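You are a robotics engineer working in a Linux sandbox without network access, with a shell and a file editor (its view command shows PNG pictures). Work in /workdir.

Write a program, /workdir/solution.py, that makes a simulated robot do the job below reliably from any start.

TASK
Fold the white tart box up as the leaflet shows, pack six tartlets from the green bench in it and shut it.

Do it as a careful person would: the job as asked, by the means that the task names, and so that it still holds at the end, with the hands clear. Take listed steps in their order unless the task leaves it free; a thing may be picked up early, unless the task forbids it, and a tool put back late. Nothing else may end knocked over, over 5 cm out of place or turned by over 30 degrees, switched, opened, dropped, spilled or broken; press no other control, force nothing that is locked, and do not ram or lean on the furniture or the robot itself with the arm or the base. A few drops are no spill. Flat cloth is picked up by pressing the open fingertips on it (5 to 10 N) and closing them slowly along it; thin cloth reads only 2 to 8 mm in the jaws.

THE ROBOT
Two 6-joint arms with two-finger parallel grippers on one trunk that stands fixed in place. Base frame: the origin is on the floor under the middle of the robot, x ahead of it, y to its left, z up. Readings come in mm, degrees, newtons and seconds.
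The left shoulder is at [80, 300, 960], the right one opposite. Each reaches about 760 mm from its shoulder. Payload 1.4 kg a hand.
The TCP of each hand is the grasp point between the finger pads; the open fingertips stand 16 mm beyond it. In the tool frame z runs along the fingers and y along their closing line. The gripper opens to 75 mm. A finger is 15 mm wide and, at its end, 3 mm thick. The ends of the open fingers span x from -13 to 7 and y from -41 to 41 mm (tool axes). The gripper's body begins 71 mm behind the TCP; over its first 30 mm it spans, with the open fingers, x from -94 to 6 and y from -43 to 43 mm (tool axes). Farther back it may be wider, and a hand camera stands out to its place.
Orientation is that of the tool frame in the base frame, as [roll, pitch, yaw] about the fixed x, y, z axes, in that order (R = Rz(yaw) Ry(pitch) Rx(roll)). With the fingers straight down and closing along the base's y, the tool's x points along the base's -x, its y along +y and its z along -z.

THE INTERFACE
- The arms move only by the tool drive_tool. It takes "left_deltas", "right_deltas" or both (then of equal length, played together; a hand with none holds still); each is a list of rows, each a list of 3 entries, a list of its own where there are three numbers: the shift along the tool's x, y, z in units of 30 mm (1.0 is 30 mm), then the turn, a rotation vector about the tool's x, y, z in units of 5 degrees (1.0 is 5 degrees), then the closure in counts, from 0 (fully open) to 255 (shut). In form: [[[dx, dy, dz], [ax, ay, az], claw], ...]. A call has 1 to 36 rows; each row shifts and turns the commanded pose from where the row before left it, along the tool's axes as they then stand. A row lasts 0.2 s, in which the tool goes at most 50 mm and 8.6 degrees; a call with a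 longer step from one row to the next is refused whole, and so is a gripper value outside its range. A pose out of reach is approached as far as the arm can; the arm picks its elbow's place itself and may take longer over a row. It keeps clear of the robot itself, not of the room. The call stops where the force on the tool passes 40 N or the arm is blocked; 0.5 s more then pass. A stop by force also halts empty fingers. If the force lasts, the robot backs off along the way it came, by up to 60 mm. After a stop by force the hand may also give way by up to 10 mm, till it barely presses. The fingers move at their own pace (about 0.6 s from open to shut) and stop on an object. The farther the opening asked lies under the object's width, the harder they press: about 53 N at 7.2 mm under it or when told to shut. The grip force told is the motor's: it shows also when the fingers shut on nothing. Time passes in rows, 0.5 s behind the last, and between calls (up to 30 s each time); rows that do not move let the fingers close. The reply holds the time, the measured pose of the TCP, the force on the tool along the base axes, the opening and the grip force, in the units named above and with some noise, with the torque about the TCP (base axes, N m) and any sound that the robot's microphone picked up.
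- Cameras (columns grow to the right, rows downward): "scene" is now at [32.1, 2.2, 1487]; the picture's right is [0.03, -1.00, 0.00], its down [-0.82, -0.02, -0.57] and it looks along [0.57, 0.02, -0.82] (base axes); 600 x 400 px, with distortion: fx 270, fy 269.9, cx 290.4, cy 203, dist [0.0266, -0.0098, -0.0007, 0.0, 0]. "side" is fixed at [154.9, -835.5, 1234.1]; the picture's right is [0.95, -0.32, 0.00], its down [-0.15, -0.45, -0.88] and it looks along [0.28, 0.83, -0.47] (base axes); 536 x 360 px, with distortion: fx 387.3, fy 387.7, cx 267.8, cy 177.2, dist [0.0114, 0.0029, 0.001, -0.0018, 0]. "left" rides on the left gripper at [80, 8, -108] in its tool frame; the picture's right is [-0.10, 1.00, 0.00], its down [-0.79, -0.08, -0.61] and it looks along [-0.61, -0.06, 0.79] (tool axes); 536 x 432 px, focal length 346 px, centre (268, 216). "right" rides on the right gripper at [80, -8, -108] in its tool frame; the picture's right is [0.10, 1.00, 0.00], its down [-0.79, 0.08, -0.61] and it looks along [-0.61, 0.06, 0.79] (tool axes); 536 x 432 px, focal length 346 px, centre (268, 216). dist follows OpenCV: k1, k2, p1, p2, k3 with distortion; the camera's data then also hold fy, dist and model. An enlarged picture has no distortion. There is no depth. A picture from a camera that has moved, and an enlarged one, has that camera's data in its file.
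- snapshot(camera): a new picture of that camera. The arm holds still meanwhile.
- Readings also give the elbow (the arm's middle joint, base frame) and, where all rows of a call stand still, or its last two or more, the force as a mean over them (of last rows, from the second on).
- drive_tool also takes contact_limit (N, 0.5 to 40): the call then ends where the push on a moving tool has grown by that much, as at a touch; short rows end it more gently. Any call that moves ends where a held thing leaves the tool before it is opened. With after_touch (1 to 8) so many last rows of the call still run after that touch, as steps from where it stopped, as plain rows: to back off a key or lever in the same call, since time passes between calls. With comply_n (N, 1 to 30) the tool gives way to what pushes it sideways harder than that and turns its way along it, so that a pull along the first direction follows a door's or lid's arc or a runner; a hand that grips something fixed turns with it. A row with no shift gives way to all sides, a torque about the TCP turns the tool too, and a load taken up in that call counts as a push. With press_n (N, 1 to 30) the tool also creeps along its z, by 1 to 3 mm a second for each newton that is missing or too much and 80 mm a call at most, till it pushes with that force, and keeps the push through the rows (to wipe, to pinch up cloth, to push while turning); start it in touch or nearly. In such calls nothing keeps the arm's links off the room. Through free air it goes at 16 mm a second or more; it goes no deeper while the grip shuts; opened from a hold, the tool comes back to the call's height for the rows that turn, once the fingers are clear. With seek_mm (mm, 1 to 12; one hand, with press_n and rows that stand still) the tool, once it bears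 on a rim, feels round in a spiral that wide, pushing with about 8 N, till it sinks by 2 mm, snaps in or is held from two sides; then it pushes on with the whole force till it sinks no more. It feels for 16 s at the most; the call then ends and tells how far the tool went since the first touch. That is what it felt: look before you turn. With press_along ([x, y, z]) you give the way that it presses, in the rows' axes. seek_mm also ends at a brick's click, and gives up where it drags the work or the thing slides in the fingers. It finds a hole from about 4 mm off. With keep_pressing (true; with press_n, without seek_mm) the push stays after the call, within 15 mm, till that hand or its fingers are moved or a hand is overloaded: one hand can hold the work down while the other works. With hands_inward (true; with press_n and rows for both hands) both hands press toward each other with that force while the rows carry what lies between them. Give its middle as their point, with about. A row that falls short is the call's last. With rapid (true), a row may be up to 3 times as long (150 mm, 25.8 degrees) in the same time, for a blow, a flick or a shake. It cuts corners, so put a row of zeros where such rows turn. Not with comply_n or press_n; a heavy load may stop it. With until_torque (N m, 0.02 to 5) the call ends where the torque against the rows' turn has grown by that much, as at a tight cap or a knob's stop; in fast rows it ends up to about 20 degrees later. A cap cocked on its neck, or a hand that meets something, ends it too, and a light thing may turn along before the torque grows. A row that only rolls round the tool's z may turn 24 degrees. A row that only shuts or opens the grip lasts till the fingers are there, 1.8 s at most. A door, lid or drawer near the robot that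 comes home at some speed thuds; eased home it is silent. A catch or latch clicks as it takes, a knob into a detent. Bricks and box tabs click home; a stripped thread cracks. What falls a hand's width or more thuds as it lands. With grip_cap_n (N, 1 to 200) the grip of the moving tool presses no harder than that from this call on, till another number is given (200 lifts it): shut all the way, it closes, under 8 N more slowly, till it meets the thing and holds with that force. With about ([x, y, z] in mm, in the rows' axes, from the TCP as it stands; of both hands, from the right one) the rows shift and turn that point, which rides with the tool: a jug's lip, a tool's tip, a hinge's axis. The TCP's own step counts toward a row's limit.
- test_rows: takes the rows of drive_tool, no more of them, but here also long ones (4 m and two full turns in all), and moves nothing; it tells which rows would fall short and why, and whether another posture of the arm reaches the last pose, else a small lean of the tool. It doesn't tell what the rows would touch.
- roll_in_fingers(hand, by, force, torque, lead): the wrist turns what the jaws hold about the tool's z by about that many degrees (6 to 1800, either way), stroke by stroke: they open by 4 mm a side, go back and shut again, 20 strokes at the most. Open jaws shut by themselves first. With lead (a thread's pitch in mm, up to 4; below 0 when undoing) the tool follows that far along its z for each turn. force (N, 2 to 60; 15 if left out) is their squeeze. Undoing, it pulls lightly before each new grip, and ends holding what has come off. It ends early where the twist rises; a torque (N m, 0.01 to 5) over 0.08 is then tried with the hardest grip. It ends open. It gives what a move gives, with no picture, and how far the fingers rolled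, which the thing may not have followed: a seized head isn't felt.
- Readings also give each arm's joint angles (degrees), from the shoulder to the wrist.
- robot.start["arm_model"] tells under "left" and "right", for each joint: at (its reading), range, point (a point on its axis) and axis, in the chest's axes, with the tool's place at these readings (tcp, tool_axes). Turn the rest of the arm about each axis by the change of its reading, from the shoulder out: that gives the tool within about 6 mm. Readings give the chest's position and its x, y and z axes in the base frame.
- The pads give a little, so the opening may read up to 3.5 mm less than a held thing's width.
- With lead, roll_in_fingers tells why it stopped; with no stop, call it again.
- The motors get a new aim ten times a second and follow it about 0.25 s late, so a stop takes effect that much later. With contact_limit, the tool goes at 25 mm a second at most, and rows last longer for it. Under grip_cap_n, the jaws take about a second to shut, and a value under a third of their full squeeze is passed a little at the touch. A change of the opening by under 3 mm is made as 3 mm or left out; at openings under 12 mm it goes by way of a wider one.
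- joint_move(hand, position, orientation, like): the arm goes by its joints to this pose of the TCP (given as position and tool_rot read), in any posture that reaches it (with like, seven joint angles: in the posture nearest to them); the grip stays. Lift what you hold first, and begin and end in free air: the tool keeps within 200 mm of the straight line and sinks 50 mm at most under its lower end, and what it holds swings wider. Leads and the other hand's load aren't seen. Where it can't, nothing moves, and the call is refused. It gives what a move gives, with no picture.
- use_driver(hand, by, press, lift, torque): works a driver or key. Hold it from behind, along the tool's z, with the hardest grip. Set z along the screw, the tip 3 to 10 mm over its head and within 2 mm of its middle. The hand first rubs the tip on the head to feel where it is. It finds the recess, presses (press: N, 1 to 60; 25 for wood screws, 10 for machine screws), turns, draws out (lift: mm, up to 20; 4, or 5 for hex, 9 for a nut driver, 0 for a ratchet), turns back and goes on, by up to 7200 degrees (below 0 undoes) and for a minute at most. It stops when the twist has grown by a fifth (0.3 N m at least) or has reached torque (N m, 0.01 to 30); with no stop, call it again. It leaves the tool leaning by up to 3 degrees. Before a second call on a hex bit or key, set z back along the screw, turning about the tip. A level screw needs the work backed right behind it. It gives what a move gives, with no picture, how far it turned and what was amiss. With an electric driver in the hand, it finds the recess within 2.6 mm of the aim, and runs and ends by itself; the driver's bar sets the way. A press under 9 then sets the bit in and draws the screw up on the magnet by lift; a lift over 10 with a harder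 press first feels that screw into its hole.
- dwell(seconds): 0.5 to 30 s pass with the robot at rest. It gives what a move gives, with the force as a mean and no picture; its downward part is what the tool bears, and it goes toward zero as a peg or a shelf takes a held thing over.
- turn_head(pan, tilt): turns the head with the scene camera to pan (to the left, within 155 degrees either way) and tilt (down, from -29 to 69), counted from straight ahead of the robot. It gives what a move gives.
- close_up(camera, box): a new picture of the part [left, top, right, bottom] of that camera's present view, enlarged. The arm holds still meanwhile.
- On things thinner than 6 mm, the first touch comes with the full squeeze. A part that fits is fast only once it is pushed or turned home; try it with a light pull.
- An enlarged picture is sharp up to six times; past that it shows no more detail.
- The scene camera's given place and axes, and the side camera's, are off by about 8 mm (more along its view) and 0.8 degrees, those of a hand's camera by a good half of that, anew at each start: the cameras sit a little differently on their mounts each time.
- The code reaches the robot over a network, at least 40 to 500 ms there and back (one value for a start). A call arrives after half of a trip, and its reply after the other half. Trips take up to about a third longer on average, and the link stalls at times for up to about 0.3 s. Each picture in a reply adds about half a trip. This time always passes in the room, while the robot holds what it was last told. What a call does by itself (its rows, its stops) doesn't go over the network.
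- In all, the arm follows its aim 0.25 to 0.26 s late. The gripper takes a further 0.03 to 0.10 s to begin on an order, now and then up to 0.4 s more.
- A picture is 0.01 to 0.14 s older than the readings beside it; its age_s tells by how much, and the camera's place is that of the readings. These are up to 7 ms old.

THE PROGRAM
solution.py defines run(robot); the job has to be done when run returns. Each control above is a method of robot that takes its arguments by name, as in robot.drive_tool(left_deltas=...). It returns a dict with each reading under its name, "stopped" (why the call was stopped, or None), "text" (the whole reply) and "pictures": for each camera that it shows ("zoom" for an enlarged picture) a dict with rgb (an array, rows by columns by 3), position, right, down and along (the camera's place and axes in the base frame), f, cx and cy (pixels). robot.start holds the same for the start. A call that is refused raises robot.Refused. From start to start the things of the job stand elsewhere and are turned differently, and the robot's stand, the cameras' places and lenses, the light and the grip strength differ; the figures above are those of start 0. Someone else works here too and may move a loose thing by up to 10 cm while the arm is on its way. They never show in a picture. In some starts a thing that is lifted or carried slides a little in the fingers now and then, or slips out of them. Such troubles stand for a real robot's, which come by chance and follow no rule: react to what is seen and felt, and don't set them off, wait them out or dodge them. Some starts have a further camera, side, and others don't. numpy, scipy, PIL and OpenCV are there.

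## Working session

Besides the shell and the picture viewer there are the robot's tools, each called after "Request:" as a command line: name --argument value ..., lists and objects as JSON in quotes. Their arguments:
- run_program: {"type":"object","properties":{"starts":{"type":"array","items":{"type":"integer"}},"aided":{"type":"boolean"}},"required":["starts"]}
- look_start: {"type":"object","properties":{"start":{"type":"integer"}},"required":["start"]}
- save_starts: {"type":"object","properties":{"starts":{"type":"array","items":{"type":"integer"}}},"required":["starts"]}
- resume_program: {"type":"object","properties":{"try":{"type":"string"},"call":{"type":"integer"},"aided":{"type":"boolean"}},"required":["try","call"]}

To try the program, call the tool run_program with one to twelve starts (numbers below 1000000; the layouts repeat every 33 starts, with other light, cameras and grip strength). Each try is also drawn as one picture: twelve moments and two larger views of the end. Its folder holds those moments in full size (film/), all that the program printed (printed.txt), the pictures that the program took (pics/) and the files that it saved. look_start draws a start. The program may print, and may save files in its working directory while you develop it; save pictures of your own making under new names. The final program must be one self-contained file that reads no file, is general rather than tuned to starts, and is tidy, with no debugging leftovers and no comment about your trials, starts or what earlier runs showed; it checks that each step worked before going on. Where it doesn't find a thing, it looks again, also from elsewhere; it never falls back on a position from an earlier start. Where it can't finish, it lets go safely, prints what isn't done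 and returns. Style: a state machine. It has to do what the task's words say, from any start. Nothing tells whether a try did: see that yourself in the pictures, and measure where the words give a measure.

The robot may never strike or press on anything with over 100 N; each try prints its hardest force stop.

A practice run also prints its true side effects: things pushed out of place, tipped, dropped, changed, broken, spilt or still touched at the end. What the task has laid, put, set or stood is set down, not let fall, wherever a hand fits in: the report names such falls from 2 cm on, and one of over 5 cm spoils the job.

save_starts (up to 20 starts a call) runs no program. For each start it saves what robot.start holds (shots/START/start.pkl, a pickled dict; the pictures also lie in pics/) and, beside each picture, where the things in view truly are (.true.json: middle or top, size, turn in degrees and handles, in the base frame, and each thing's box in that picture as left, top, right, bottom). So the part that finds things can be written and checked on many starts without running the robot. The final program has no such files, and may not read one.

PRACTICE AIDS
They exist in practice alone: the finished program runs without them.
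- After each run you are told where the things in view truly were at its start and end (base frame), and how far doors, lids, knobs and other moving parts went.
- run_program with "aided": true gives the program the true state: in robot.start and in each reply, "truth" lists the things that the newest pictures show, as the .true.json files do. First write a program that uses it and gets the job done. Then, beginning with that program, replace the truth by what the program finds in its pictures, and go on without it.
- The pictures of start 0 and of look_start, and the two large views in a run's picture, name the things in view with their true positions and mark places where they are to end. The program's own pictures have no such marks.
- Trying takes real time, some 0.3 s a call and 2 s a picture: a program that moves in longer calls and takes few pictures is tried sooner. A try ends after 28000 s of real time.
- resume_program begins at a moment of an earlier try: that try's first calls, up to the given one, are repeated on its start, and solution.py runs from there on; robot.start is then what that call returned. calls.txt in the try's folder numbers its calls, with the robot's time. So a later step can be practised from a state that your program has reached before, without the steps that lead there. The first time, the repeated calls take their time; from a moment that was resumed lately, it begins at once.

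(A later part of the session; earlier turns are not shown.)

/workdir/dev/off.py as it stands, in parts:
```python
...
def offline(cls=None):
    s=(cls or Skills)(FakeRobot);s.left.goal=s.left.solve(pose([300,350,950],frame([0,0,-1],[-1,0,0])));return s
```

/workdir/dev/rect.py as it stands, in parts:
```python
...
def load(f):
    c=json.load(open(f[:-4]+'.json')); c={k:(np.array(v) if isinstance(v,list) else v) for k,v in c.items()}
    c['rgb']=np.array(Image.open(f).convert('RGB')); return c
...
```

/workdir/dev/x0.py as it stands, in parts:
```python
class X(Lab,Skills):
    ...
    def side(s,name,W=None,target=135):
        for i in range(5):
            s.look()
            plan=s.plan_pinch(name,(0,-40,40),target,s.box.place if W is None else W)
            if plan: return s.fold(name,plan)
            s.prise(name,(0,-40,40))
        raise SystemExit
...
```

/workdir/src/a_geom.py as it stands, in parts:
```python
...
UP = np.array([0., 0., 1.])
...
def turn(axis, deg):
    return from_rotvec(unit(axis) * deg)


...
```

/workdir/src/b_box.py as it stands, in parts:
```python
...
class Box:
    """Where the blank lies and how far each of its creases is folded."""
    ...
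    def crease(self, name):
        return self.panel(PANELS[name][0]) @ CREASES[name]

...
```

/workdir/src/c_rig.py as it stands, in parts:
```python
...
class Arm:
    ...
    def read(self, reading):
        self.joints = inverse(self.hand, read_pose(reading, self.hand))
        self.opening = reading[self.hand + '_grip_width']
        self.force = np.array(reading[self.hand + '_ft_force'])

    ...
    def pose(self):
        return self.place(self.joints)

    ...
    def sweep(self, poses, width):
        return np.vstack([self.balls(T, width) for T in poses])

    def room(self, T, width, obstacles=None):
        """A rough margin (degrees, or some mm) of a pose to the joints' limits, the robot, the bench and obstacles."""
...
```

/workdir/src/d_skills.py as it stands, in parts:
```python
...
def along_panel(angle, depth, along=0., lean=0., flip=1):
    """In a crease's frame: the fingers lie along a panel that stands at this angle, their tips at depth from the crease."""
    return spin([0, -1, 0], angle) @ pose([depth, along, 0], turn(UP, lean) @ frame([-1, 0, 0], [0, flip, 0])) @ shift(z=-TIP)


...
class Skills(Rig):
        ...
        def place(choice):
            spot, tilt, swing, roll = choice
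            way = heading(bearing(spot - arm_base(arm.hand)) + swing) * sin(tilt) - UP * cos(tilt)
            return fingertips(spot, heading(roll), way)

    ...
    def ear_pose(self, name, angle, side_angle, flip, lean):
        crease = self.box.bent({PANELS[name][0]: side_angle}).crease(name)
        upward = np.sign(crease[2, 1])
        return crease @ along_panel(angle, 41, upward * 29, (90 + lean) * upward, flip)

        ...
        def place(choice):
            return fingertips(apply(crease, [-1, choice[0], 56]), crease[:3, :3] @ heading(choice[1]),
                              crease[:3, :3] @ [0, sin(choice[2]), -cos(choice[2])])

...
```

```bash
cd /workdir; cat src/c_rig.py
```

```text
# ------------------------------------------------------------------ moving the arms

OPEN = 75.
STIFFNESS = np.radians([80, 80, 80, 10, 10, 10])
FRICTION = {'left': [.35, .3, .45, 1.25, 1.15, .85], 'right': [.46, .3, .45, 1.35, .98, 1.02]}
LOAD_FRICTION = np.array([0, 3.4, 2.4, 0, 0, 0]) / 1000
SAG = np.array([0, -.09, -.3, .03, -.05, 0])
DECK = np.array([162., 430., 895.])


class Setback(Exception):
    """A step did not go as planned."""


def hand_hull(width):
    """Corner points of the hand behind its fingertips; the last eight are the camera's."""
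    finger = [(6, 26, -55), (6, 26, -71), (-97, 26, -71), (-97, 8, -58), (-56, 12, -40), (-56, 0, -40)]
    points = [(x, side * (width / 2 + y), z) for side in (1, -1) for x, y, z in finger]
    points += [(x, y, z) for x in (-94, 6) for y in (-43, 43) for z in (-71, -101)]
    points += [(-44 + 31 * cos(a), 31 * sin(a), z) for a in range(0, 360, 45) for z in (-135, -200)]
    points += [(80 + x, y, -108 + z) for x in (-18, 18) for y in (-24, 24) for z in (-18, 18)]
    return np.array(points, float)


def hand_balls(width):
    """Balls (x, y, z, radius) that cover the hand."""
    finger = [(-2, 2, 8, 9), (-8, 6, -10, 15), (-20, 9, -30, 25), (-25, 12, -55, 30), (-68, 10, -60, 26)]
    body = [(-20, 0, -88, 44), (-65, 0, -88, 44), (-100, 0, -105, 34), (-44, 0, -130, 42), (-44, 0, -166, 42),
            (40, 0, -108, 22), (82, 0, -108, 30)]
    return np.array([(x, side * (width / 2 + y), z, r) for side in (1, -1) for x, y, z, r in finger] + body, float)


def gap_between(a, b):
    return (np.linalg.norm(a[:, None, :3] - b[:, :3], axis=2) - a[:, 3, None] - b[:, 3]).min()


def fingertips(point, x, z=(0, 0, -1)):
    """The tool's pose with the middle of its fingertips at this point."""
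    return pose(point, frame(z, x)) @ shift(z=-TIP)


class Arm:
    """One arm: where its tool truly is, and the commands that make up for its soft, rubbing joints."""

    def __init__(self, hand, reading):
        self.hand = hand
        self.offsets = np.zeros(6)
        self.mount = np.eye(4)
        self.width = reading[hand + '_grip_width']
        self.read(reading)
        self.anchor(read_pose(reading, hand))

    def read(self, reading):
        self.joints = inverse(self.hand, read_pose(reading, self.hand))
        self.opening = reading[self.hand + '_grip_width']
        self.force = np.array(reading[self.hand + '_ft_force'])

    def anchor(self, command):
        """Starts afresh from a commanded pose that is known."""
        self.command = command
        self.goal = self.joints.copy()
        self.way = np.clip((inverse(self.hand, command) - self.joints - SAG) / self.band(self.joints), -1, 1)
        self.push = np.zeros(3)

    def place(self, q):
        return self.mount @ forward(self.hand, q + self.offsets)

    def solve(self, T):
        return inverse(self.hand, invert(self.mount) @ T) - self.offsets

    @property
    def pose(self):
        return self.place(self.joints)

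    @property
    def aim(self):
        return self.place(self.goal)

    def band(self, q):
        """How far each joint trails its command."""
        T, points, axes = linkage(self.hand, q)
        lever = apply(T, [-30, 0, -110]) - points
        return FRICTION[self.hand] + LOAD_FRICTION * np.abs(lever[:, 1] * axes[:, 0] - lever[:, 0] * axes[:, 1])

    def lead(self, T, push):
        """The command under which the tool moves on to T and pushes with this force at its fingertips."""
        q = self.solve(T)
        if min((q - LOWER).min(), (UPPER - q).min()) < 0.5:
            raise Setback('a pose is out of reach')
        self.way = np.clip(self.way + (q - self.goal) / .15, -1, 1)
        self.goal, self.push = q, push
        return forward(self.hand, np.clip(q + SAG + self.band(q) * self.way + self.give(q) @ push, LOWER - 15 * (LOWER == 25), UPPER))

    def give(self, q):
        """How far each joint gives per newton on the fingertips."""
        tool, points, axes = linkage(self.hand, q)
        return np.cross(axes, apply(tool, [0, 0, TIP]) - points) / 1000 / STIFFNESS[:, None]

    def lag(self):
        """The further push that would bring the tool to its aim."""
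        return np.linalg.lstsq(self.give(self.goal), self.goal - self.joints, rcond=None)[0]

    def balls(self, T, width):
        hand = hand_balls(width)
        hand[:, :3] = apply(T, hand[:, :3])
        _, shoulder, elbow, wrist, centre, _ = linkage(self.hand, self.solve(T))[1]
        links = np.vstack([(centre + wrist) / 2, np.linspace(wrist, elbow, 7), np.linspace(elbow, shoulder, 5)[1:]])
        return np.vstack([hand, np.c_[links, np.full(len(links), 46.)]])

    def sweep(self, poses, width):
        return np.vstack([self.balls(T, width) for T in poses])

    def room(self, T, width, obstacles=None):
        """A rough margin (degrees, or some mm) of a pose to the joints' limits, the robot, the bench and obstacles."""
        q = self.solve(T)
        room = min((q - LOWER).min(), (UPPER - q).min())
        if room < 0:
            return room
        hull = apply(T, hand_hull(width))
        deck = (np.abs(hull) - DECK).max(1).min()
        room = min(room, deck / 2 + 3, (hull[:, 2].min() - BENCH - CARD) / 2 + 2)
        if obstacles is None or room < 0:
            return room
        return min(room, gap_between(self.balls(T, width), obstacles) / 3 + 1)


class Rig:
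    """The robot's two arms."""

    def __init__(self, robot):
        self.robot = robot
        self.reading = robot.start
        self.clicks = 0
        self.left, self.right = Arm('left', robot.start), Arm('right', robot.start)

    def other(self, arm):
        """Balls that cover the other arm."""
        other = self.left if arm is self.right else self.right
        return other.balls(other.aim, other.width)

    def take(self, reading):
        self.reading = reading
        self.clicks += sum(line.count('click') for line in reading['text'].splitlines() if line.startswith('heard'))
        self.left.read(reading)
        self.right.read(reading)

    def send(self, arm, commands, yielding=False, **options):
        """Drives through (commanded pose, opening) pairs."""
        steps = [(arm.command, 0)]
        for T, width in commands:
            start = steps[-1][0]
            distance, angle = apart(start, T)
            count = int(max(distance / 48, angle / 8.3)) + 1
            steps += [(blend(start, T, (i + 1) / count), width) for i in range(count)]
        for first in range(0, len(steps) - 1, 36):
            part = steps[first:first + 37]
            rows = []
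            for (A, _), (B, width) in zip(part, part[1:]):
                step = invert(A) @ B
                rows.append([(step[:3, 3] / 30).tolist(), (rotvec(step[:3, :3]) / 5).tolist(),
                             float(np.clip(255 * (1 - width / OPEN), 0, 255))])
            self.take(self.robot.drive_tool(**{arm.hand + '_deltas': rows}, **options))
            arm.command = part[-1][0]
            trouble = self.reading['stopped'] or ('out of reach' in self.reading['text'] and 'a row fell short')
            if trouble:
                goal, push = arm.goal, arm.push
                arm.anchor(read_pose(self.reading, arm.hand))
                if not (yielding and 'held thing left' in trouble):
                    raise Setback(trouble)
                arm.goal, arm.push = goal, push

    def move(self, arm, path, width=None, push=None, step=25, twist=6, rest=1, **options):
        """Takes the tool along true poses; an item of the path may also be (pose, opening) or (pose, opening, push)."""
        if width is not None:
            arm.width = width
        last = (arm.aim, arm.width, arm.push)
        points = []
        for item in path if isinstance(path, list) else [path]:
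            T, opening, force = (*item, None)[:3] if isinstance(item, tuple) else (item, None, None)
            opening = last[1] if opening is None else opening
            force = np.array(force if force is not None else last[2] if push is None else push, float)
            distance, angle = apart(last[0], T)
            count = int(max(distance / step, angle / twist, np.linalg.norm(force - last[2]) / 3) - 1e-6) + 1
            points += [(blend(last[0], T, t), last[1] + t * (opening - last[1]), last[2] + t * (force - last[2]))
                       for t in np.arange(1, count + 1) / count]
            last = (T, opening, force)
        before = (arm.goal, arm.way, arm.push)
        try:
            commands = [(arm.lead(T, force), opening) for T, opening, force in points]
        except Setback:
            arm.goal, arm.way, arm.push = before
            raise
        arm.width = last[1]
        self.send(arm, commands + commands[-1:] * rest, **options)

    def track(self, arm, path, most, **options):
        """Follows a path under a load, item by item, pushing as hard as the lag shows to be needed, up to most."""
        for item in path:
            push = arm.push + .8 * arm.lag()
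            self.move(arm, [item], push=push * min(1, most / max(np.linalg.norm(push), 1e-6)), **options)

    def jump(self, arm, T):
        """Goes by the joints to a pose in free air, which also makes the commanded pose known again."""
        q = arm.solve(T)
        command = forward(arm.hand, q)
        self.take(self.robot.joint_move(
            hand=arm.hand, position=command[:3, 3].tolist(), like=np.insert(q, 2, 0).tolist(),
            orientation=Rotation.from_matrix(command[:3, :3]).as_euler('xyz', degrees=True).tolist()))
        arm.anchor(command)

    def settle(self, arm, tries=2):
        """Works off what is left of the joints' lag in free air."""
        for _ in range(tries):
            error = arm.goal - arm.joints
            if np.abs(error / [1, 1, 1, 2, 2, 3]).max() < .12:
                return
            q = inverse(arm.hand, arm.command)
            onward = (error * arm.way > 0) & (np.abs(arm.way) > .9)
            back = ~onward & (np.abs(error) > .08)
            arm.way = np.where(back, np.sign(error), arm.way)
            q = np.where(back, arm.goal + SAG + .85 * arm.band(arm.goal) * arm.way, q + onward * error)
            T = forward(arm.hand, np.clip(q, LOWER - 15 * (LOWER == 25), UPPER))
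            self.send(arm, [(blend(arm.command, T, .5), arm.width), (T, arm.width), (T, arm.width)])

    def route(self, arm, corners):
        """Poses on the way through these, going evenly by the joints."""
        poses = []
        for A, B in zip(corners, corners[1:]):
            distance, angle = apart(A, B)
            count = int(max(distance / 32, angle / 6.5)) + 1
            poses += [arm.place(q) for q in np.linspace(arm.solve(A), arm.solve(B), count + 1)[1:]]
        return poses

    def travel(self, arm, T, width, things):
        """Goes through free air to T, clear of the other arm and of things (balls)."""
        obstacles = np.vstack([self.other(arm), things])
        start = arm.aim
        home = pose([290, 330 * SIGN[arm.hand], 960], frame(-UP, [-1, 0, 0]))
        widest = max(width, arm.width)
        needed = min(4, arm.room(start, widest, obstacles) - .5, arm.room(T, widest, obstacles) - .5)
        lifts = [(0, 0), (40, 0), (0, 40), (40, 40), (90, 40), (40, 90), (90, 90), (150, 90), (90, 150), (150, 150)]
        for via in [], [home]:
            for here, there in lifts:
                corners = [shift(z=here) @ start] * (here > 0) + via + [shift(z=there) @ T] * (there > 0) + [T]
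                if min(arm.room(C, widest) for C in corners) < 1:
                    continue
                poses = self.route(arm, [start] + corners)
                if all(arm.room(P, widest, obstacles) >= max(needed, 1) or apart(P, start)[0] < 20 for P in poses):
                    return self.move(arm, poses, width=width, push=(0, 0, 0), step=45, twist=8, rest=0, grip_cap_n=200)
        raise Setback('there is no clear way for the hand')
```

```bash
cd /workdir; cat src/d_skills.py
```

```text
# ------------------------------------------------------------------ handling the card


# The way of the leading fingertip that rolls the front wall over: inward of the crease, height, tilt, opening.
RAISE = [(-135, 40, 52, 0), (-124, 9, 52, 0), (-71, 9, 52, 0), (-65, 24, 52, 0), (-54, 42, 53, 10), (-39, 56, 54, 22), (-23, 64, 55, 30),
         (-6, 68, 55, 34), (12, 67, 52, 38)]
ROLL = [(24, 62, 44, 46), (33, 50, 28, 47), (35, 40, 12, 46), (32, 30, 0, 42)]
SQUEEZE = [(28, 31, 0, 32), (22, 31, 0, 25), (16, 30, 0, 18), (10, 30, 0, 10)]


def along_panel(angle, depth, along=0., lean=0., flip=1):
    """In a crease's frame: the fingers lie along a panel that stands at this angle, their tips at depth from the crease."""
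    return spin([0, -1, 0], angle) @ pose([depth, along, 0], turn(UP, lean) @ frame([-1, 0, 0], [0, flip, 0])) @ shift(z=-TIP)


def astride(tilt, inner, width, along, lean, flip):
    """In a crease's frame: one fingertip stands on the card at x = inner, and the hand is tipped inward about it."""
    return shift(inner, along, CARD / 2) @ spin([0, -1, 0], tilt) @ shift(width / 2) @ along_panel(90, 0, 0, lean, flip)


def jaws_at_edge(crease, span, slope, skew, overlap, choice):
    """Pose and opening of jaws at this slope that reach over the edge of a panel which still lies askew between them."""
    gap = overlap * np.tan(np.radians(skew))
    across = shift(z=gap / 2 - span * sin(skew))
    return crease @ spin([0, -1, 0], slope) @ across @ along_panel(0, span * cos(skew) - overlap, *choice), gap


def leading_tip(inward, height, tilt, width, along, lean, flip):
    """In a crease's frame: the inner fingertip is at this place, and the fingers point inward by tilt."""
    return shift(-inward, along, height) @ spin([0, -1, 0], 90 - tilt) @ shift(z=-width / 2) @ along_panel(0, 0, 0, lean, flip)


def best(candidates, score, what):
    """The candidate with the highest score; a score of None rules one out."""
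    scored = [(value, i) for i, candidate in enumerate(candidates) if (value := score(candidate)) is not None]
    if not scored:
        raise Setback(f'no pose of the hand will do for {what}')
    return candidates[max(scored)[1]]


class Skills(Rig):
    """What the hands can do with the box. self.box is the box as it was last seen."""

    def things(self):
        card = self.box.points()
        return np.c_[card, np.full(len(card), 2.)]

    def standing(self, *spared):
        """Balls on the card that stands off the bench, but for these panels."""
        card = self.box.points(spared)
        card = card[card[:, 2] > BENCH + 12]
        return np.c_[card, np.zeros(len(card))]

    def reach(self, arm, T, width):
        self.travel(arm, T, width, self.things())

    def withdraw(self, arm, step):
        """Shifts the hand by as much of this step as the arm allows."""
        for part in (1, .8, .6, .4, .2):
            T = shift(*np.multiply(step, part)) @ arm.aim
            if arm.room(T, arm.width) > .6:
                return self.move(arm, T, push=(0, 0, 0), rest=0)

    def let_go(self, arm, width, back=45):
        self.move(arm, arm.aim, width=width, push=(0, 0, 0), rest=3, grip_cap_n=200)
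        self.withdraw(arm, -back * arm.aim[:3, 2])

    def press(self, arm, T, width, force):
        """Sets the fingertips down at T and pushes down."""
        self.reach(arm, shift(z=45) @ T, width)
        self.move(arm, shift(z=10) @ T)
        self.settle(arm)
        T = shift(z=-3) @ T
        self.move(arm, [T, (T, None, (0, 0, -force))], step=5)

    def release(self, arm):
        self.move(arm, arm.aim, push=(0, 0, 0), rest=0)
        self.withdraw(arm, 45 * UP)

    def slide_blank(self, target):
        """Drags the flat blank over the bench with the open fingertips pressed on its floor."""
        arm, start = self.right, self.box.place

        def poses(choice):
            grip = fingertips([*choice[0], CARD], heading(choice[1]))
            return [blend(start, target, t) @ grip for t in (0, .5, 1)]

        def score(choice):
            room = min(arm.room(shift(z=z) @ T, OPEN) for T in poses(choice) for z in (0, 45))
            return min(room, 15) - np.abs(choice[0]).sum() / 20 if room > 3 else None

        choice = best([((x, y), a) for x in (-30, 0, 30) for y in (0, 30) for a in range(0, 360, 30)], score, 'sliding the blank')
        path = [shift(z=-3) @ T for T in poses(choice)]
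        self.press(arm, poses(choice)[0], OPEN, 11)
        way = path[-1][:3, 3] - path[0][:3, 3]
        push = way / max(np.linalg.norm(way), 20) * 5 - 11 * UP
        self.move(arm, [(path[0], None, push)] + path[1:], step=12, twist=3)
        self.show(arm,'slid')
        self.release(arm)

    def prise(self, name, spots, span=None, headroom=0, inset=6, dk=4, kmax=55, margin=10, cap=15, flips=(1,-1)):
        """Lifts a panel that lies on the bench: the jaws take it from its crease to its edge, and the hand tips inward."""
        arm, crease, angle = self.right, self.box.crease(name), self.box.angles[name]
        span = span or WIDTHS[name]
        first, last = (21, 14) if angle < 15 else (13, 10)
        extent = span * cos(angle) + CARD / 2 * sin(angle)
        width = min(extent + inset + margin, OPEN)
        level = -np.degrees(CARD / width) - .9
        other = np.vstack([self.other(arm), self.standing(*hanging_on(name))])

        def most_tilt(choice):
            T = crease @ astride(level, -inset, width, *choice)
            rooms = [arm.room(P, width, other) for P in (T, T @ shift(z=-55), shift(x=-14) @ T)]
            if min(rooms) <= 3:
                return None
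            tilts = [k for k in range(5, kmax + 5, 5) if arm.room(crease @ astride(k, -inset, extent, *choice), extent, other) <= 3]
            return min(tilts, default=kmax + 5) - 5, min(*rooms, 10)

        def score(choice):
            found = most_tilt(choice)
            return found and sum(found) - .2 * abs(choice[1]) - .02 * abs(choice[0])

        choice = best([(a, lean, flip) for a in spots for lean in (0, -15, 15) for flip in flips], score, 'lifting the ' + name)
        tilt = most_tilt(choice)[0]
        log('prise',name,angle,choice,tilt)
        T = crease @ astride(level, -inset, width, *choice)
        height = span * sin(angle) + headroom
        self.reach(arm, T @ shift(z=-height - 40), width)
        self.move(arm, T @ shift(z=-height - 12))
        self.settle(arm)
        T = shift(z=-3) @ T
        self.move(arm, T @ shift(z=-8), rest=0)
        self.move(arm, [T, (T, None, (0, 0, -first))], step=5)
        self.move(arm, T, width=0, rest=5, grip_cap_n=cap)
        held = arm.opening
        self.show(arm,'  held')
        inner = -inset + (width - held) / 2
        if held > extent - 8:
            self.move(arm, [(shift(z=-3) @ crease @ astride(k, inner, held, *choice), 0, (0, 0, -np.interp(k, [20, 45], [first, last])))
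                            for k in np.r_[np.arange(level + dk, tilt, dk), tilt]], rest=0, twist=9, grip_cap_n=cap)
        self.show(arm,'  tilted')
        self.move(arm, [(shift(z=6) @ arm.aim, None, (0, 0, 0)), (shift(z=10) @ arm.aim, min(arm.opening + 16, OPEN))],
                  width=min(arm.opening + 4, OPEN), rest=1, grip_cap_n=200)
        self.move(arm, T @ shift(z=-55 - headroom), twist=8, rest=0)

    def plan_pinch(self, name, spots, target, place):
        """How to close the jaws on a panel that stands a little open, and how far it can be folded with the box at place."""
        arm, crease, angle, span = self.right, self.box.crease(name), self.box.angles[name], WIDTHS[name]
        moved = Box(place, self.box.angles).crease(name)
        other, plans = self.other(arm), []
        for ahead in (0, 12, 24, 34, 44, 52, 58):
            start = angle + ahead
            if angle < 15 or start > max(95, angle):
                continue
            lowest = max(5 * cos(ahead) / sin(angle), (4 + (span * sin(ahead) + 11) * cos(start)) / sin(start))
            for choice in [(a, lean, flip) for a in spots for lean in (0, -15, 15, -30, 30) for flip in (1, -1)]:
                overlap = min(span * cos(ahead) - lowest - .12 * abs(choice[1]), 26)
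                if overlap < 13:
                    continue
                closing = [jaws_at_edge(crease, span, start, skew, overlap, choice) for skew in np.linspace(ahead, 0, 8)]
                entry, width = closing[0][0], closing[0][1] + 19
                room = min(arm.room(T, w, other) for T, w in ((entry, width), (entry @ shift(z=-45), width), closing[-1]))
                if room <= 3:
                    continue
                blocked = [a for a in np.r_[np.arange(80, target, 5), target]
                           if arm.room(moved @ along_panel(a, span - overlap, *choice), 3, other) <= 3]
                top = blocked[0] - 5 if blocked else target
                if top >= 90:
                    value = top + min(room, 10) + .5 * min(overlap, 20) - .2 * ahead - .15 * abs(choice[1]) - .03 * abs(choice[0])
                    plans.append((value, dict(start=start, top=top, depth=span - overlap, closing=closing, choice=choice, moved=moved)))
        return max(plans, key=lambda plan: plan[0])[1] if plans else None

    def fold(self, name, plan):
        """Pinches a panel, turns it about its crease past upright and brings it back to where it will rest."""
        arm, crease = self.right, self.box.crease(name)
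        log('fold',name,{k:np.round(v,1).tolist() for k,v in plan.items() if k not in('closing','moved')})

        def at(angle, hinge=plan['moved']):
            return hinge @ along_panel(angle, plan['depth'], *plan['choice'])

        poses, widths = zip(*plan['closing'])
        self.reach(arm, poses[0] @ shift(z=-45), widths[0] + 19)
        self.move(arm, poses[0] @ shift(z=-30))
        self.settle(arm)
        self.move(arm, poses[0], step=6)
        self.move(arm, [(poses[0], widths[0] + 8)] + list(zip(poses[:1] + poses, widths + (0,))), rest=3)
        self.show(arm,'shut')
        if not 1 < arm.opening < 8:
            raise Setback(f'the jaws did not close on the {name}')
        upright = max(plan['start'], 80)
        self.move(arm, [at(a, crease) for a in np.linspace(plan['start'], upright, 6)] + [at(upright)], step=14, twist=5)
        self.move(arm, [at(a) for a in np.linspace(upright, plan['top'], 10)], twist=8, rest=10)
        self.show(arm,'top')
        self.move(arm, [at(a) for a in np.linspace(plan['top'], max(sprung(plan['top']), upright), 9)], twist=8)
        self.let_go(arm, 30, 50)

    def hold_upright(self, name, spots, obstacles):
        """Stands the jaws astride a side: one fingertip presses the floor down and the other finger keeps the side upright."""
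        arm, crease, span = self.right, self.box.crease(name), WIDTHS[name]
        obstacles = np.vstack([obstacles, self.standing(*hanging_on(name))])
        inset, tilt = min(50, OPEN - 10 - span * cos(self.box.angles[name])), 8
        width = CARD / 2 + inset * cos(tilt) + span * cos(95 - tilt)

        def score(choice):
            T = crease @ astride(tilt, -inset, OPEN, *choice)
            room = min(arm.room(T, OPEN, obstacles), arm.room(T @ shift(z=-75), OPEN))
            return min(room, 12) - .05 * abs(choice[1]) - .1 * abs(choice[0]) if room > 3 else None

        choice = best([(a, lean, flip) for a in spots for lean in (0, -15, 15, -28, 28, -40, 40) for flip in (1, -1)], score, 'holding the ' + name)
        log('hold',choice,score(choice))
        T = shift(z=-2) @ crease @ astride(tilt, -inset, OPEN, *choice)
        self.reach(arm, T @ shift(z=-span / cos(choice[1]) - 25), OPEN)
        self.move(arm, T @ shift(z=-span / cos(choice[1]) - 10))
        self.settle(arm)
        self.move(arm, [T @ shift(z=-12), T, (T, None, -14 * UP)], step=8, rest=0)
        return shift(z=-2) @ crease @ astride(tilt, -inset, width, *choice), width

    def plan_press(self, arm, spots, obstacles):
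        """A pose of the shut hand with its fingertips on one of these spots, as upright as may be."""
        def place(choice):
            spot, tilt, swing, roll = choice
            way = heading(bearing(spot - arm_base(arm.hand)) + swing) * sin(tilt) - UP * cos(tilt)
            return fingertips(spot, heading(roll), way)

        obstacles = np.vstack([obstacles, self.standing()])

        def score(choice):
            T = place(choice)
            room = arm.room(T, 0, obstacles)
            if room > 3:
                room = min(room, arm.room(shift(z=45) @ T, 0, obstacles), (apply(T, hand_hull(0))[:, 2].min() - BENCH - 18) / 2)
            return min(room, 10) - .12 * choice[1] if room > 3 else None

        return place(best([(spot, tilt, swing, roll) for spot in spots for tilt in (0, 15, 25, 35, 45)
                           for swing in (range(-90, 91, 30) if tilt else (0,)) for roll in range(0, 360, 30)], score, 'holding the box'))

    def ear_pose(self, name, angle, side_angle, flip, lean):
        crease = self.box.bent({PANELS[name][0]: side_angle}).crease(name)
        upward = np.sign(crease[2, 1])
        return crease @ along_panel(angle, 41, upward * 29, (90 + lean) * upward, flip)

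    def plan_ear(self, name, target=150, sides=(78, 86)):
        arm, angle = self.right, self.box.angles[name]

        def poses(choice):
            ahead, *grip = choice
            return [self.ear_pose(name, a, *grip) @ shift(z=z)
                    for a, z in [(a, 0) for a in np.linspace(angle + ahead, target, 9)] + [(angle + ahead, -45), (85, -40)]]

        def score(choice):
            room = min(arm.room(T, 20) for T in poses(choice))
            return min(room, 10) - .1 * choice[0] - .2 * abs(choice[1] - 86) - .15 * abs(choice[3]) if room > 2.5 else None

        choice = best([(ahead, side, flip, lean) for ahead in (0, 12, 24) for side in sides for flip in (1, -1)
                       for lean in (0, -12, 12)], score, 'folding the ' + name)
        log(name,angle,choice,score(choice))
        return choice, poses(choice)

    def fold_ear(self, name, choice, target=150):
        """Pinches an ear from above and turns it about its upright crease, while the other hand holds the box."""
        arm, angle, side = self.right, self.box.angles[name], self.box.angles[PANELS[name][0]]
        ahead, *grip = choice
        T = self.ear_pose(name, angle + ahead, *grip)
        start = pose(self.ear_pose(name, angle + ahead / 3, (side + grip[0]) / 2, *grip[1:])[:3, 3], T[:3, :3])
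        width = 26 + abs(side - grip[0]) * .6 + ahead * .7
        self.reach(arm, start @ shift(z=-50), width)
        self.move(arm, start @ shift(z=-30))
        self.settle(arm)
        self.move(arm, start, step=6)
        self.move(arm, (T, 0), step=3, rest=3)
        self.show(arm,'shut')
        if not 1 < arm.opening < 8:
            raise Setback(f'the jaws did not close on the {name}')
        self.move(arm, [self.ear_pose(name, a, *grip) for a in np.linspace(angle + ahead, target, 21)], twist=8)
        self.show(arm,'top')
        self.move(arm, [self.ear_pose(name, a, *grip) for a in np.linspace(target, sprung(target + 4), 10)], twist=8)
        self.let_go(arm, 26, 45)

    def pinch(self, arm, closing, what):
        poses, widths = zip(*closing)
        self.reach(arm, poses[0] @ shift(z=-45), widths[0] + 19)
        self.move(arm, poses[0] @ shift(z=-30))
        self.settle(arm)
        self.move(arm, poses[0], step=6)
        self.move(arm, [(poses[0], widths[0] + 8)] + list(zip(poses[:1] + poses, widths + (0,))), rest=3)
        self.show(arm,'shut')
        if not 1 < arm.opening < 8:
            raise Setback(f'the jaws did not close on the {what}')

    def roll_front(self):
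        """The left hand shovels the front wall up, rolls the inner wall over the ears and squeezes the two together."""
        arm, crease = self.left, self.box.crease('front wall')

        def path(points, choice):
            return [(crease @ leading_tip(*point, *choice), point[3]) for point in points]

        def score(choice):
            room = min(arm.room(T, width) for T, width in path(RAISE + ROLL + SQUEEZE, choice))
            return min(room, 10) - .2 * abs(choice[1] - 21) if room > 3 else None

        choice = best([(47, lean, 1) for lean in (15, 18, 21, 24, 27, 30)], score, 'the front wall')
        log('roll',choice,score(choice))
        swept = np.vstack([arm.balls(*item) for item in path(RAISE + ROLL, choice)])
        upright = self.hold_upright('far side', (0, -20, -40), swept)
        self.show(self.right,'hold');self.look()
        crease = self.box.crease('front wall')
        items = path(RAISE, choice)
        self.reach(arm, items[0][0], 0)
        self.settle(arm)
        self.move(arm, items[1:3], step=9)
        pushed = [(*item, crease[:3, :3] @ unit([-point[1], 0, -point[0]]) * 1.5) for item, point in zip(items, RAISE)]
        self.move(arm, pushed[3:-1], step=9, twist=4);self.show(arm,'up')
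        self.move(self.right, upright, step=2);self.show(self.right,'upright')
        self.move(arm, pushed[-1:], step=9, twist=4);self.show(arm,'up')
        for item, point in zip(path(ROLL, choice), ROLL):
            for _ in range(4):
                self.track(arm, [item], 16, step=9, twist=4, yielding=True);self.show(arm,str(point)+str(arm.push))
                if arm.pose[2, 3] - arm.aim[2, 3] < 6 or point[2] > 20:
                    break
        self.move(arm, arm.aim, push=-4 * UP)
        self.move(self.right, self.right.aim, width=upright[1] + 7)
        for item in path(SQUEEZE, choice):
            self.move(arm, [item], step=9, rest=2, yielding=True);self.show(arm,'sq')
        self.move(arm, arm.aim, width=0, push=(0, 0, 0), rest=4, yielding=True)
        self.let_go(self.right, OPEN, 70);self.show(arm,'free')

    def press_top(self):
        arm, crease = self.right, self.box.crease('front wall')
        obstacles = self.other(arm)

        def place(choice):
            return fingertips(apply(crease, [-1, choice[0], 56]), crease[:3, :3] @ heading(choice[1]),
                              crease[:3, :3] @ [0, sin(choice[2]), -cos(choice[2])])

        def score(choice):
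            room = min(arm.room(shift(z=z) @ place(choice), 0, obstacles) for z in (0, 35))
            return min(room, 8) - .02 * abs(choice[0]) - 3 * abs(sin(choice[1])) - .2 * choice[2] if room > 2 else None

        choice = best([(a, roll, lean) for a in (-55, -70, -85) for roll in range(0, 360, 30) for lean in (0, 8)], score, 'pressing the wall home')
        log(choice,score(choice))
        T = place(choice)
        self.move(arm, arm.aim, width=0, rest=2)
        self.reach(arm, shift(z=35) @ T, 0)
        self.move(arm, shift(z=7) @ T)
        self.settle(arm)
        self.clicks = 0
        T = shift(z=-3) @ T
        self.move(arm, [T, (T, None, -28 * UP)], step=5, rest=0);self.show(arm,'26')
        left = self.left
        self.move(left, left.aim, width=12, rest=2, yielding=True);self.show(left,'12')
        self.move(left, shift(z=BENCH + 13 - apply(left.pose, [0, 0, TIP])[2]) @ left.aim, step=6, yielding=True);self.show(left,'down')
        self.mark('onfloor')
        for cap in 25, 35, 200:
            self.move(left, left.aim, width=0, rest=7, grip_cap_n=cap, yielding=True);self.show(left,str(cap))
            self.move(left, left.aim, width=13, rest=5, grip_cap_n=200, yielding=True);self.show(left,'open')
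            if self.clicks > 1:
                break
        self.release(arm)
```

```bash
cd /workdir; cat dev/lab.py dev/x0.py dev/x.py dev/mk.sh dev/last.sh dev/off.py dev/t.py
```

```text
import pickle
LOG = open('log.txt', 'w')
np.set_printoptions(precision=1, suppress=True, linewidth=200)
def log(*a):
    print(*[round(float(x),1) if isinstance(x,(float,np.floating)) else x for x in a], file=LOG); LOG.flush()
CAL0={'right':([-0.08,0.3,0.4,0.3,-0.1,-2.3],[4,.8,-2.2,-.08,-.75,0]),'left':([.9,.55,-.34,-3.55,.04,.19],[-9.2,4,-2.1,.18,-.9,0])}
RESUME=None;TRACE=8
class Counter:
    def __init__(s,robot,n): s._r=robot; s.n=n; s.start=robot.start; s.Refused=robot.Refused; s.known={}; s.B=None; s.tilt=0; s.tarts=[]; s.note(robot.start)
    def note(s,r):
        for t in r.get('truth',[]):
            if 'now' in t and 'tart box' in t['name']:
                s.known[t['name'][15:].replace('right','near').replace('left','far').replace('lid wing','wing').replace('lid flap','flap').replace('tuck ','')]=t['now']
            if t['name']=='white tart box': s.B=pose([t['centre'][0],t['centre'][1],750],turn(UP,t['yaw'])); s.tilt=t['tilt']
        ta=[t['centre'] for t in r.get('truth',[]) if t['name']=='tartlet']
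        if len(ta)==6: s.tarts=ta
        for l in r.get('text','').split('\n'):
            if any(k in l for k in('sound','hear','click','short','thud')): log('  !!',l[:160])
    def __getattr__(s,k):
        f=getattr(s._r,k)
        def g(**kw):
            s.n+=1; B=s.B; r=f(**kw); s.note(r)
            if B is not None and np.linalg.norm(s.B[:3,3]-B[:3,3])>TRACE:
                import traceback
                log('  ~moved',(s.B[:2,3]-B[:2,3]).round(),k,[f.name+':'+str(f.lineno) for f in traceback.extract_stack() if f.name not in('g','send','move','run','main','<module>','withdraw') and 'solution' in f.filename][-2:])
            return r
        return g
def dump(o):
    if isinstance(o,(Arm,Box)): return (type(o).__name__,{k:dump(v) for k,v in o.__dict__.items()})
    return o
def undump(o):
    if isinstance(o,tuple) and len(o)==2 and isinstance(o[0],str) and o[0] in('Arm','Box'):
        x=object.__new__(globals()[o[0]]); x.__dict__.update({k:undump(v) for k,v in o[1].items()}); return x
    return o
class Lab:
    "mixin for experiments: truth in place of vision, marks for resuming"
    def begin(s,robot):
        s.marks={}
        if RESUME:
            d=pickle.loads(RESUME[1]); s.robot=Counter(robot,RESUME[0]); s.robot.known,s.robot.B,s.robot.tarts=d.pop('_truth')
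            s.__dict__.update({k:undump(v) for k,v in d.items()}); s.reading=robot.start; return False
        s.robot=Counter(robot,0); Rig.__init__(s,s.robot)
        s.cam={k:v for k,v in robot.start['pictures']['scene'].items() if k!='rgb'}
        for arm in(s.left,s.right):
            o,m=CAL0[arm.hand]; c=arm_base(arm.hand); arm.offsets=np.array(o); arm.mount=shift(*c)@pose(m[:3],from_rotvec(m[3:]))@shift(*-c)
        s.box=Box(s.robot.B); return True
    def mark(s,name):
        d={k:dump(v) for k,v in s.__dict__.items() if k not in('robot','marks','reading')}; d['_truth']=(s.robot.known,s.robot.B,s.robot.tarts)
        s.marks[name]=(s.robot.n,pickle.dumps(d)); pickle.dump(s.marks,open('marks.pkl','wb')); log('MARK',name,s.robot.n)
    def state(s):
        R=s.robot; return f"box{R.B[:2,3].round()} y{bearing(R.B[:,0])%360:.0f} t{R.tilt:.0f} "+' '.join(f"{''.join(x[0] for x in k.split())}={v:.{s.dec}f}" for k,v in R.known.items() if abs(v)>1.5 and (k in s.watch or not s.watch))
    watch=();dec=0
    def show(s,arm,tag=''):
        B=invert(s.robot.B); M=arm.pose; w=arm.opening
        log(tag,arm.hand[0],'tips',apply(B@M,[0,w/2,16]).round(),apply(B@M,[0,-w/2,16]).round() if w>4 else '','err',(B[:3,:3]@(M[:3,3]-arm.aim[:3,3])).round(),'F',(B[:3,:3]@arm.force).round(),'w',w,'g',round(s.reading[arm.hand+'_gripper_force']),s.state())
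    def zoom(s,X,mm=150):
        p=s.cam; d=apply(s.robot.B,X)-p['position']; z=d@p['along']; u=p['cx']+p['f']*(d@p['right'])/z; v=p['cy']+p['f']*(d@p['down'])/z; k=p['f']*mm/z
        return s.robot.close_up(camera='scene',box=[float(max(u-k,0)),float(max(v-k*2/3,0)),float(min(u+k,600)),float(min(v+k*2/3,400))])
    def look(s,*names,X=None,mm=260):
        s.zoom([0,40,20] if X is None else X,mm); s.box=Box(s.robot.B,dict(s.robot.known)); log('look',s.state()); return s.box

def run(robot):
    import traceback
    s=X();s.begin(robot)
    try: s.main()
    except (Exception,SystemExit) as e: log('FAILED',repr(e)[:200],[f.name+':'+str(f.lineno) for f in traceback.extract_tb(e.__traceback__)][1:])
class X(Lab,Skills):
    def __init__(s): pass
    def side(s,name,W=None,target=135):
        for i in range(5):
            s.look()
            plan=s.plan_pinch(name,(0,-40,40),target,s.box.place if W is None else W)
            if plan: return s.fold(name,plan)
            s.prise(name,(0,-40,40))
        raise SystemExit
    def front_ear(s,name,spots):
        s.look();c,P=s.plan_ear(name)
        T=s.plan_press(s.left,apply(s.box.place,spots),s.right.sweep(P,20))
        s.reach(s.right,shift(z=15)@P[-2],30)
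        s.press(s.left,T,0,10);s.show(s.left,'hold');s.look()
        s.fold_ear(name,c);s.release(s.left);s.reach(s.left,pose([330,130,900],frame([0,-.3,-1],[-1,.3,0])),0);s.look()
def main(s):
    s.watch=('near side','far side','front wall','wall top','inner wall');s.clicks=0;s.dec=1
    L=s.left
    s.move(L,L.aim,width=0,rest=4,grip_cap_n=200,yielding=True)
    s.press_top();log(s.clicks)
    s.move(L,L.aim,width=0,rest=4,grip_cap_n=30,yielding=True);s.show(L)
    s.look();s.mark('locked')
#!/bin/sh
# usage: mk.sh [run mark]  -> builds solution.py from src + lab + x.py
cd /workdir; python3 - "$@" <<'PY'
import sys,pickle,glob
src=''.join(open(f).read() for f in sorted(glob.glob('src/[a-y]_*.py')))+open('dev/lab.py').read()
if len(sys.argv)>2:
    d=glob.glob(f'runs/{sys.argv[1]}*')[0];m=pickle.load(open(d+'/marks.pkl','rb'))[sys.argv[2]];src+=f'\nRESUME={m!r}\n';print(d[5:],m[0])
src+=open('dev/x0.py').read()+open('dev/x.py').read()+'\nX.main=main\n';open('solution.py','w').write(src);compile(src,'solution.py','exec')
PY
#!/bin/sh
cd /workdir; cat $(ls -d runs/* | tail -1)/log.txt | sed 's/  */ /g; s/\[ /[/g; s/ \]/]/g; s/\.\([] ]\)/\1/g'
import glob,sys
exec(''.join(open(f).read() for f in sorted(glob.glob('/workdir/src/[a-y]_*.py')))+open('/workdir/dev/lab.py').read().replace("open('log.txt', 'w')","sys.stdout"))
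class FakeRobot: start=pickle.load(open('/workdir/shots/0/start.pkl','rb'))
def offline(cls=None):
    s=(cls or Skills)(FakeRobot);s.left.goal=s.left.solve(pose([300,350,950],frame([0,0,-1],[-1,0,0])));return s
exec(open('/workdir/dev/off.py').read())
s=offline();s.box=Box(pose([367,-212,750],turn(UP,180)),{'near side':90,'far side':90,'near front ear':90,'far front ear':90,'inner wall':90,'wall top':90,'front wall':90})
L,R=s.left,s.right;crease=s.box.crease('front wall')
for name in('far back ear','near back ear'):
  for flip in(1,-1):
    for lean in(-24,-12,0,12,24):
        P=[s.ear_pose(name,a,90,flip,lean) for a in np.linspace(0,155,9)]
        r=min(R.room(T,20) for T in P)
        if r<0: print(name,flip,lean,'r',[round(R.room(T,20)) for T in P]);continue
        sw=R.sweep(P,10);out=[]
        for ch in[(47,21,1),(-60,36,1),(-80,24,1),(0,34,1),(70,14,1)]:
            T=crease@leading_tip(4,25,0,8,*ch);out.append(round(L.room(T,8,sw)))
        print(name,flip,lean,round(r),out)
```

```bash
cd /workdir; ls runs/067*; ls runs/067*/film runs/067*/pics; cat start0/pics/000_scene.true.json 2>/dev/null | head -c 5000; ls shots/0/pics
```

```text
calls.txt
film
film.png
log.txt
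marks.pkl
pics
printed.txt
solution.py
runs/067_start0/film:
00_347s.png
01_347s.png
02_347s.png
03_365s.png
04_365s.png
05_365s.png
06_365s.png
07_365s.png
08_365s.png
09_378s.png
10_378s.png
11_378s.png

runs/067_start0/pics:
215_zoom.json
215_zoom.png
233_zoom.json
233_zoom.png
000_left.json
000_left.png
000_left.true.json
000_right.json
000_right.png
000_right.true.json
000_scene.json
000_scene.png
000_scene.true.json
000_side.json
000_side.png
000_side.true.json
```

View /workdir/runs/067_start0/film.png

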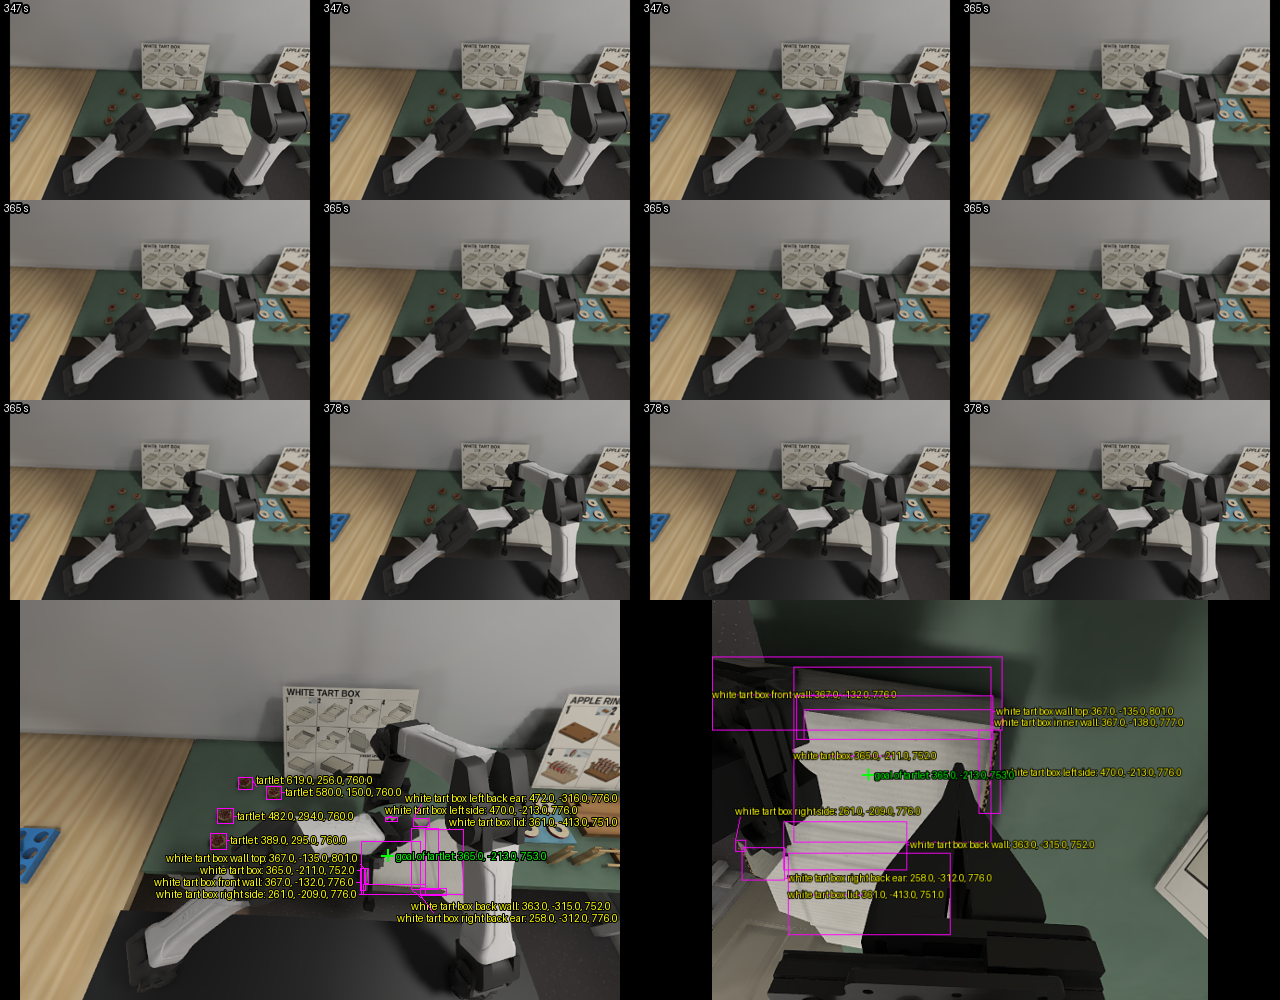

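```bash
cd /workdir; cat shots/0/pics/000_scene.true.json | python3 -c "
import json,sys
d=json.load(sys.stdin)
for t in (d if isinstance(d,list) else d.get('things',d)): print(json.dumps(t)[:260])
"
```

```text
{"name": "white tart box", "centre": [441.0, -94.0, 751.0], "size": [208.0, 158.0, 3.0], "yaw": 165.0, "tilt": 0, "foot_top_z": [750.0, 753.0], "box": [292, 212, 357, 268]}
{"name": "tartlet", "centre": [388.0, 171.0, 760.0], "size": [49.0, 49.0, 19.0], "yaw": -89.0, "tilt": 0, "foot_top_z": [750.0, 769.0], "box": [231, 235, 247, 250]}
{"name": "white tart box inside", "top": [441.0, -96.0, 753.0], "size": [181.0, 121.0], "yaw": 165.0}
{"name": "tartlet", "centre": [389.0, 295.0, 760.0], "size": [49.0, 49.0, 19.0], "yaw": -41.0, "tilt": 0, "foot_top_z": [750.0, 769.0], "box": [190, 233, 206, 249]}
{"name": "tartlet", "centre": [580.0, 150.0, 760.0], "size": [49.0, 49.0, 19.0], "yaw": 87.0, "tilt": 0, "foot_top_z": [750.0, 769.0], "box": [246, 186, 261, 199]}
{"name": "tartlet", "centre": [463.0, 152.0, 760.0], "size": [49.0, 49.0, 19.0], "yaw": -25.0, "tilt": 0, "foot_top_z": [750.0, 769.0], "box": [241, 214, 256, 229]}
{"name": "tartlet", "centre": [619.0, 256.0, 760.0], "size": [49.0, 49.0, 19.0], "yaw": 123.0, "tilt": 0, "foot_top_z": [750.0, 769.0], "box": [218, 177, 232, 189]}
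{"name": "tartlet", "centre": [482.0, 294.0, 760.0], "size": [49.0, 49.0, 19.0], "yaw": 22.0, "tilt": 0, "foot_top_z": [750.0, 769.0], "box": [197, 208, 213, 223]}
{"name": "white tart box right side", "centre": [317.0, -60.0, 751.0], "moves": "turns", "axis": [0.26, 0.96, 0.0], "pivot": [341.0, -67.0, 751.0], "now": 0.0, "shut_open": [90.0, 0.0], "box": [288, 254, 339, 286]}
{"name": "white tart box right back ear", "centre": [290.0, -160.0, 751.0], "handles": [[288.0, -181.0, 751.0]], "moves": "turns", "axis": [-0.96, 0.26, 0.0], "pivot": [296.0, -133.0, 751.0], "now": 0.0, "shut_open": [90.0, 0.0], "box": [342, 273, 363, 290]}
{"name": "white tart box right front ear", "centre": [345.0, 41.0, 751.0], "handles": [[355.0, 62.0, 751.0]], "moves": "turns", "axis": [0.96, -0.26, 0.0], "pivot": [336.0, 13.0, 751.0], "now": -0.0, "shut_open": [90.0, 0.0], "box": [270, 250, 293, 269]}
{"name": "white tart box back wall", "centre": [414.0, -194.0, 751.0], "moves": "turns", "axis": [-0.96, 0.26, 0.0], "pivot": [420.0, -170.0, 751.0], "now": -0.0, "shut_open": [90.0, 0.0], "box": [346, 212, 372, 275]}
{"name": "white tart box right lid wing", "centre": [273.0, -261.0, 751.0], "handles": [[256.0, -268.0, 751.0]], "moves": "turns", "axis": [0.26, 0.96, 0.0], "pivot": [292.0, -263.0, 751.0], "now": 0.0, "shut_open": [90.0, 0.0], "box": [364, 274, 414, 302]}
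{"name": "white tart box front wall", "centre": [468.0, 6.0, 751.0], "moves": "turns", "axis": [0.96, -0.26, 0.0], "pivot": [462.0, -18.0, 751.0], "now": -0.0, "shut_open": [90.0, 0.0], "box": [277, 196, 311, 254]}
{"name": "white tart box wall top", "centre": [476.0, 33.0, 751.0], "moves": "turns", "axis": [0.96, -0.26, 0.0], "pivot": [475.0, 30.0, 751.0], "now": -0.0, "shut_open": [90.0, 0.0], "box": [275, 196, 296, 249]}
{"name": "white tart box inner wall", "centre": [483.0, 59.0, 751.0], "handles": [[487.0, 75.0, 751.0]], "moves": "turns", "axis": [0.96, -0.26, 0.0], "pivot": [476.0, 36.0, 751.0], "now": -0.0, "shut_open": [90.0, 0.0], "box": [261, 194, 294, 249]}
```

```bash
cd /workdir; ls pics runs/00[2-4]*/pics | head -60
```

```text
pics:

runs/002_start0/pics:
000_left.json
000_left.png
000_right.json
000_right.png
000_scene.json
000_scene.png
000_side.json
000_side.png
004_scene.json
004_scene.png
006_zoom.json
006_zoom.png
007_zoom.json
007_zoom.png
008_zoom.json
008_zoom.png
009_zoom.json
009_zoom.png
010_zoom.json
010_zoom.png
011_zoom.json
011_zoom.png
012_zoom.json
012_zoom.png
013_zoom.json
013_zoom.png
014_zoom.json
014_zoom.png
015_zoom.json
015_zoom.png
016_zoom.json
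016_zoom.png
017_zoom.json
017_zoom.png

runs/003_start0/pics:
000_left.json
000_left.png
000_right.json
000_right.png
000_scene.json
000_scene.png
000_side.json
000_side.png
005_zoom.json
005_zoom.png
008_zoom.json
008_zoom.png
012_zoom.json
012_zoom.png
015_zoom.json
015_zoom.png

runs/004_start0/pics:
000_left.json
000_left.png
000_right.json
```

View /workdir/runs/002_start0/pics/006_zoom.png

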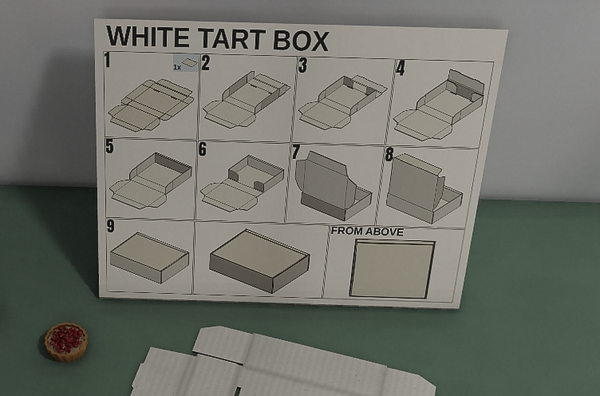

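```bash
cd /workdir
cat > dev/t.py <<'E'
exec(open('/workdir/dev/off.py').read())
s=offline();s.box=Box(pose([367,-212,750],turn(UP,180)),{'near side':90,'far side':90,'near front ear':90,'far front ear':90,'inner wall':90,'wall top':90,'front wall':90})
L,R=s.left,s.right
holds=[]
for side in('near side','far side'):
  c=s.box.crease(side); sg=np.sign((c[:3,1])@s.box.place[:3,1])
  for y in(-20,-35):
    for lean in(30,40,50):
      for flip in(1,-1):
        for l in(lean,-lean):
          T=c@along_panel(90,32,sg*y,l,flip)
          if T[:3,2]@s.box.place[:3,1]>0 and L.room(T,3)>2: holds.append((side[0],y,l,flip,T))
print([(h[:4],round(L.room(h[4],3))) for h in holds])
for name in('far back ear','near back ear'):
  for flip in(1,-1):
    for lean in(-12,0,12):
        P=[s.ear_pose(name,a,90,flip,lean) for a in np.linspace(0,155,9)]
        r=min(R.room(T,20) for T in P)
        if r<0: continue
        sw=R.sweep(P,10)
        print(name,flip,lean,round(r),[round(L.room(h[4],3,sw)) for h in holds])
E
python3 dev/t.py
```

```text
[(('n', -20, -30, -1), 32), (('n', -20, -40, -1), 26), (('n', -20, -50, -1), 14), (('n', -35, -30, -1), 32), (('n', -35, -40, -1), 26), (('n', -35, -50, -1), 14), (('f', -20, 50, 1), 14), (('f', -35, 50, 1), 14)]
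far back ear -1 -12 25 [4, 5, 8, 5, 8, 12, -3, -2]
far back ear -1 0 30 [11, 14, 14, 13, 16, 14, -5, -2]
far back ear -1 12 22 [20, 23, 14, 22, 26, 14, -9, -4]
near back ear -1 -12 32 [-14, -12, -8, -13, -9, -7, 2, 5]
near back ear -1 0 23 [-14, -11, -10, -11, -11, -8, 10, 13]
near back ear -1 12 10 [-15, -12, -8, -12, -8, -3, 14, 14]
```

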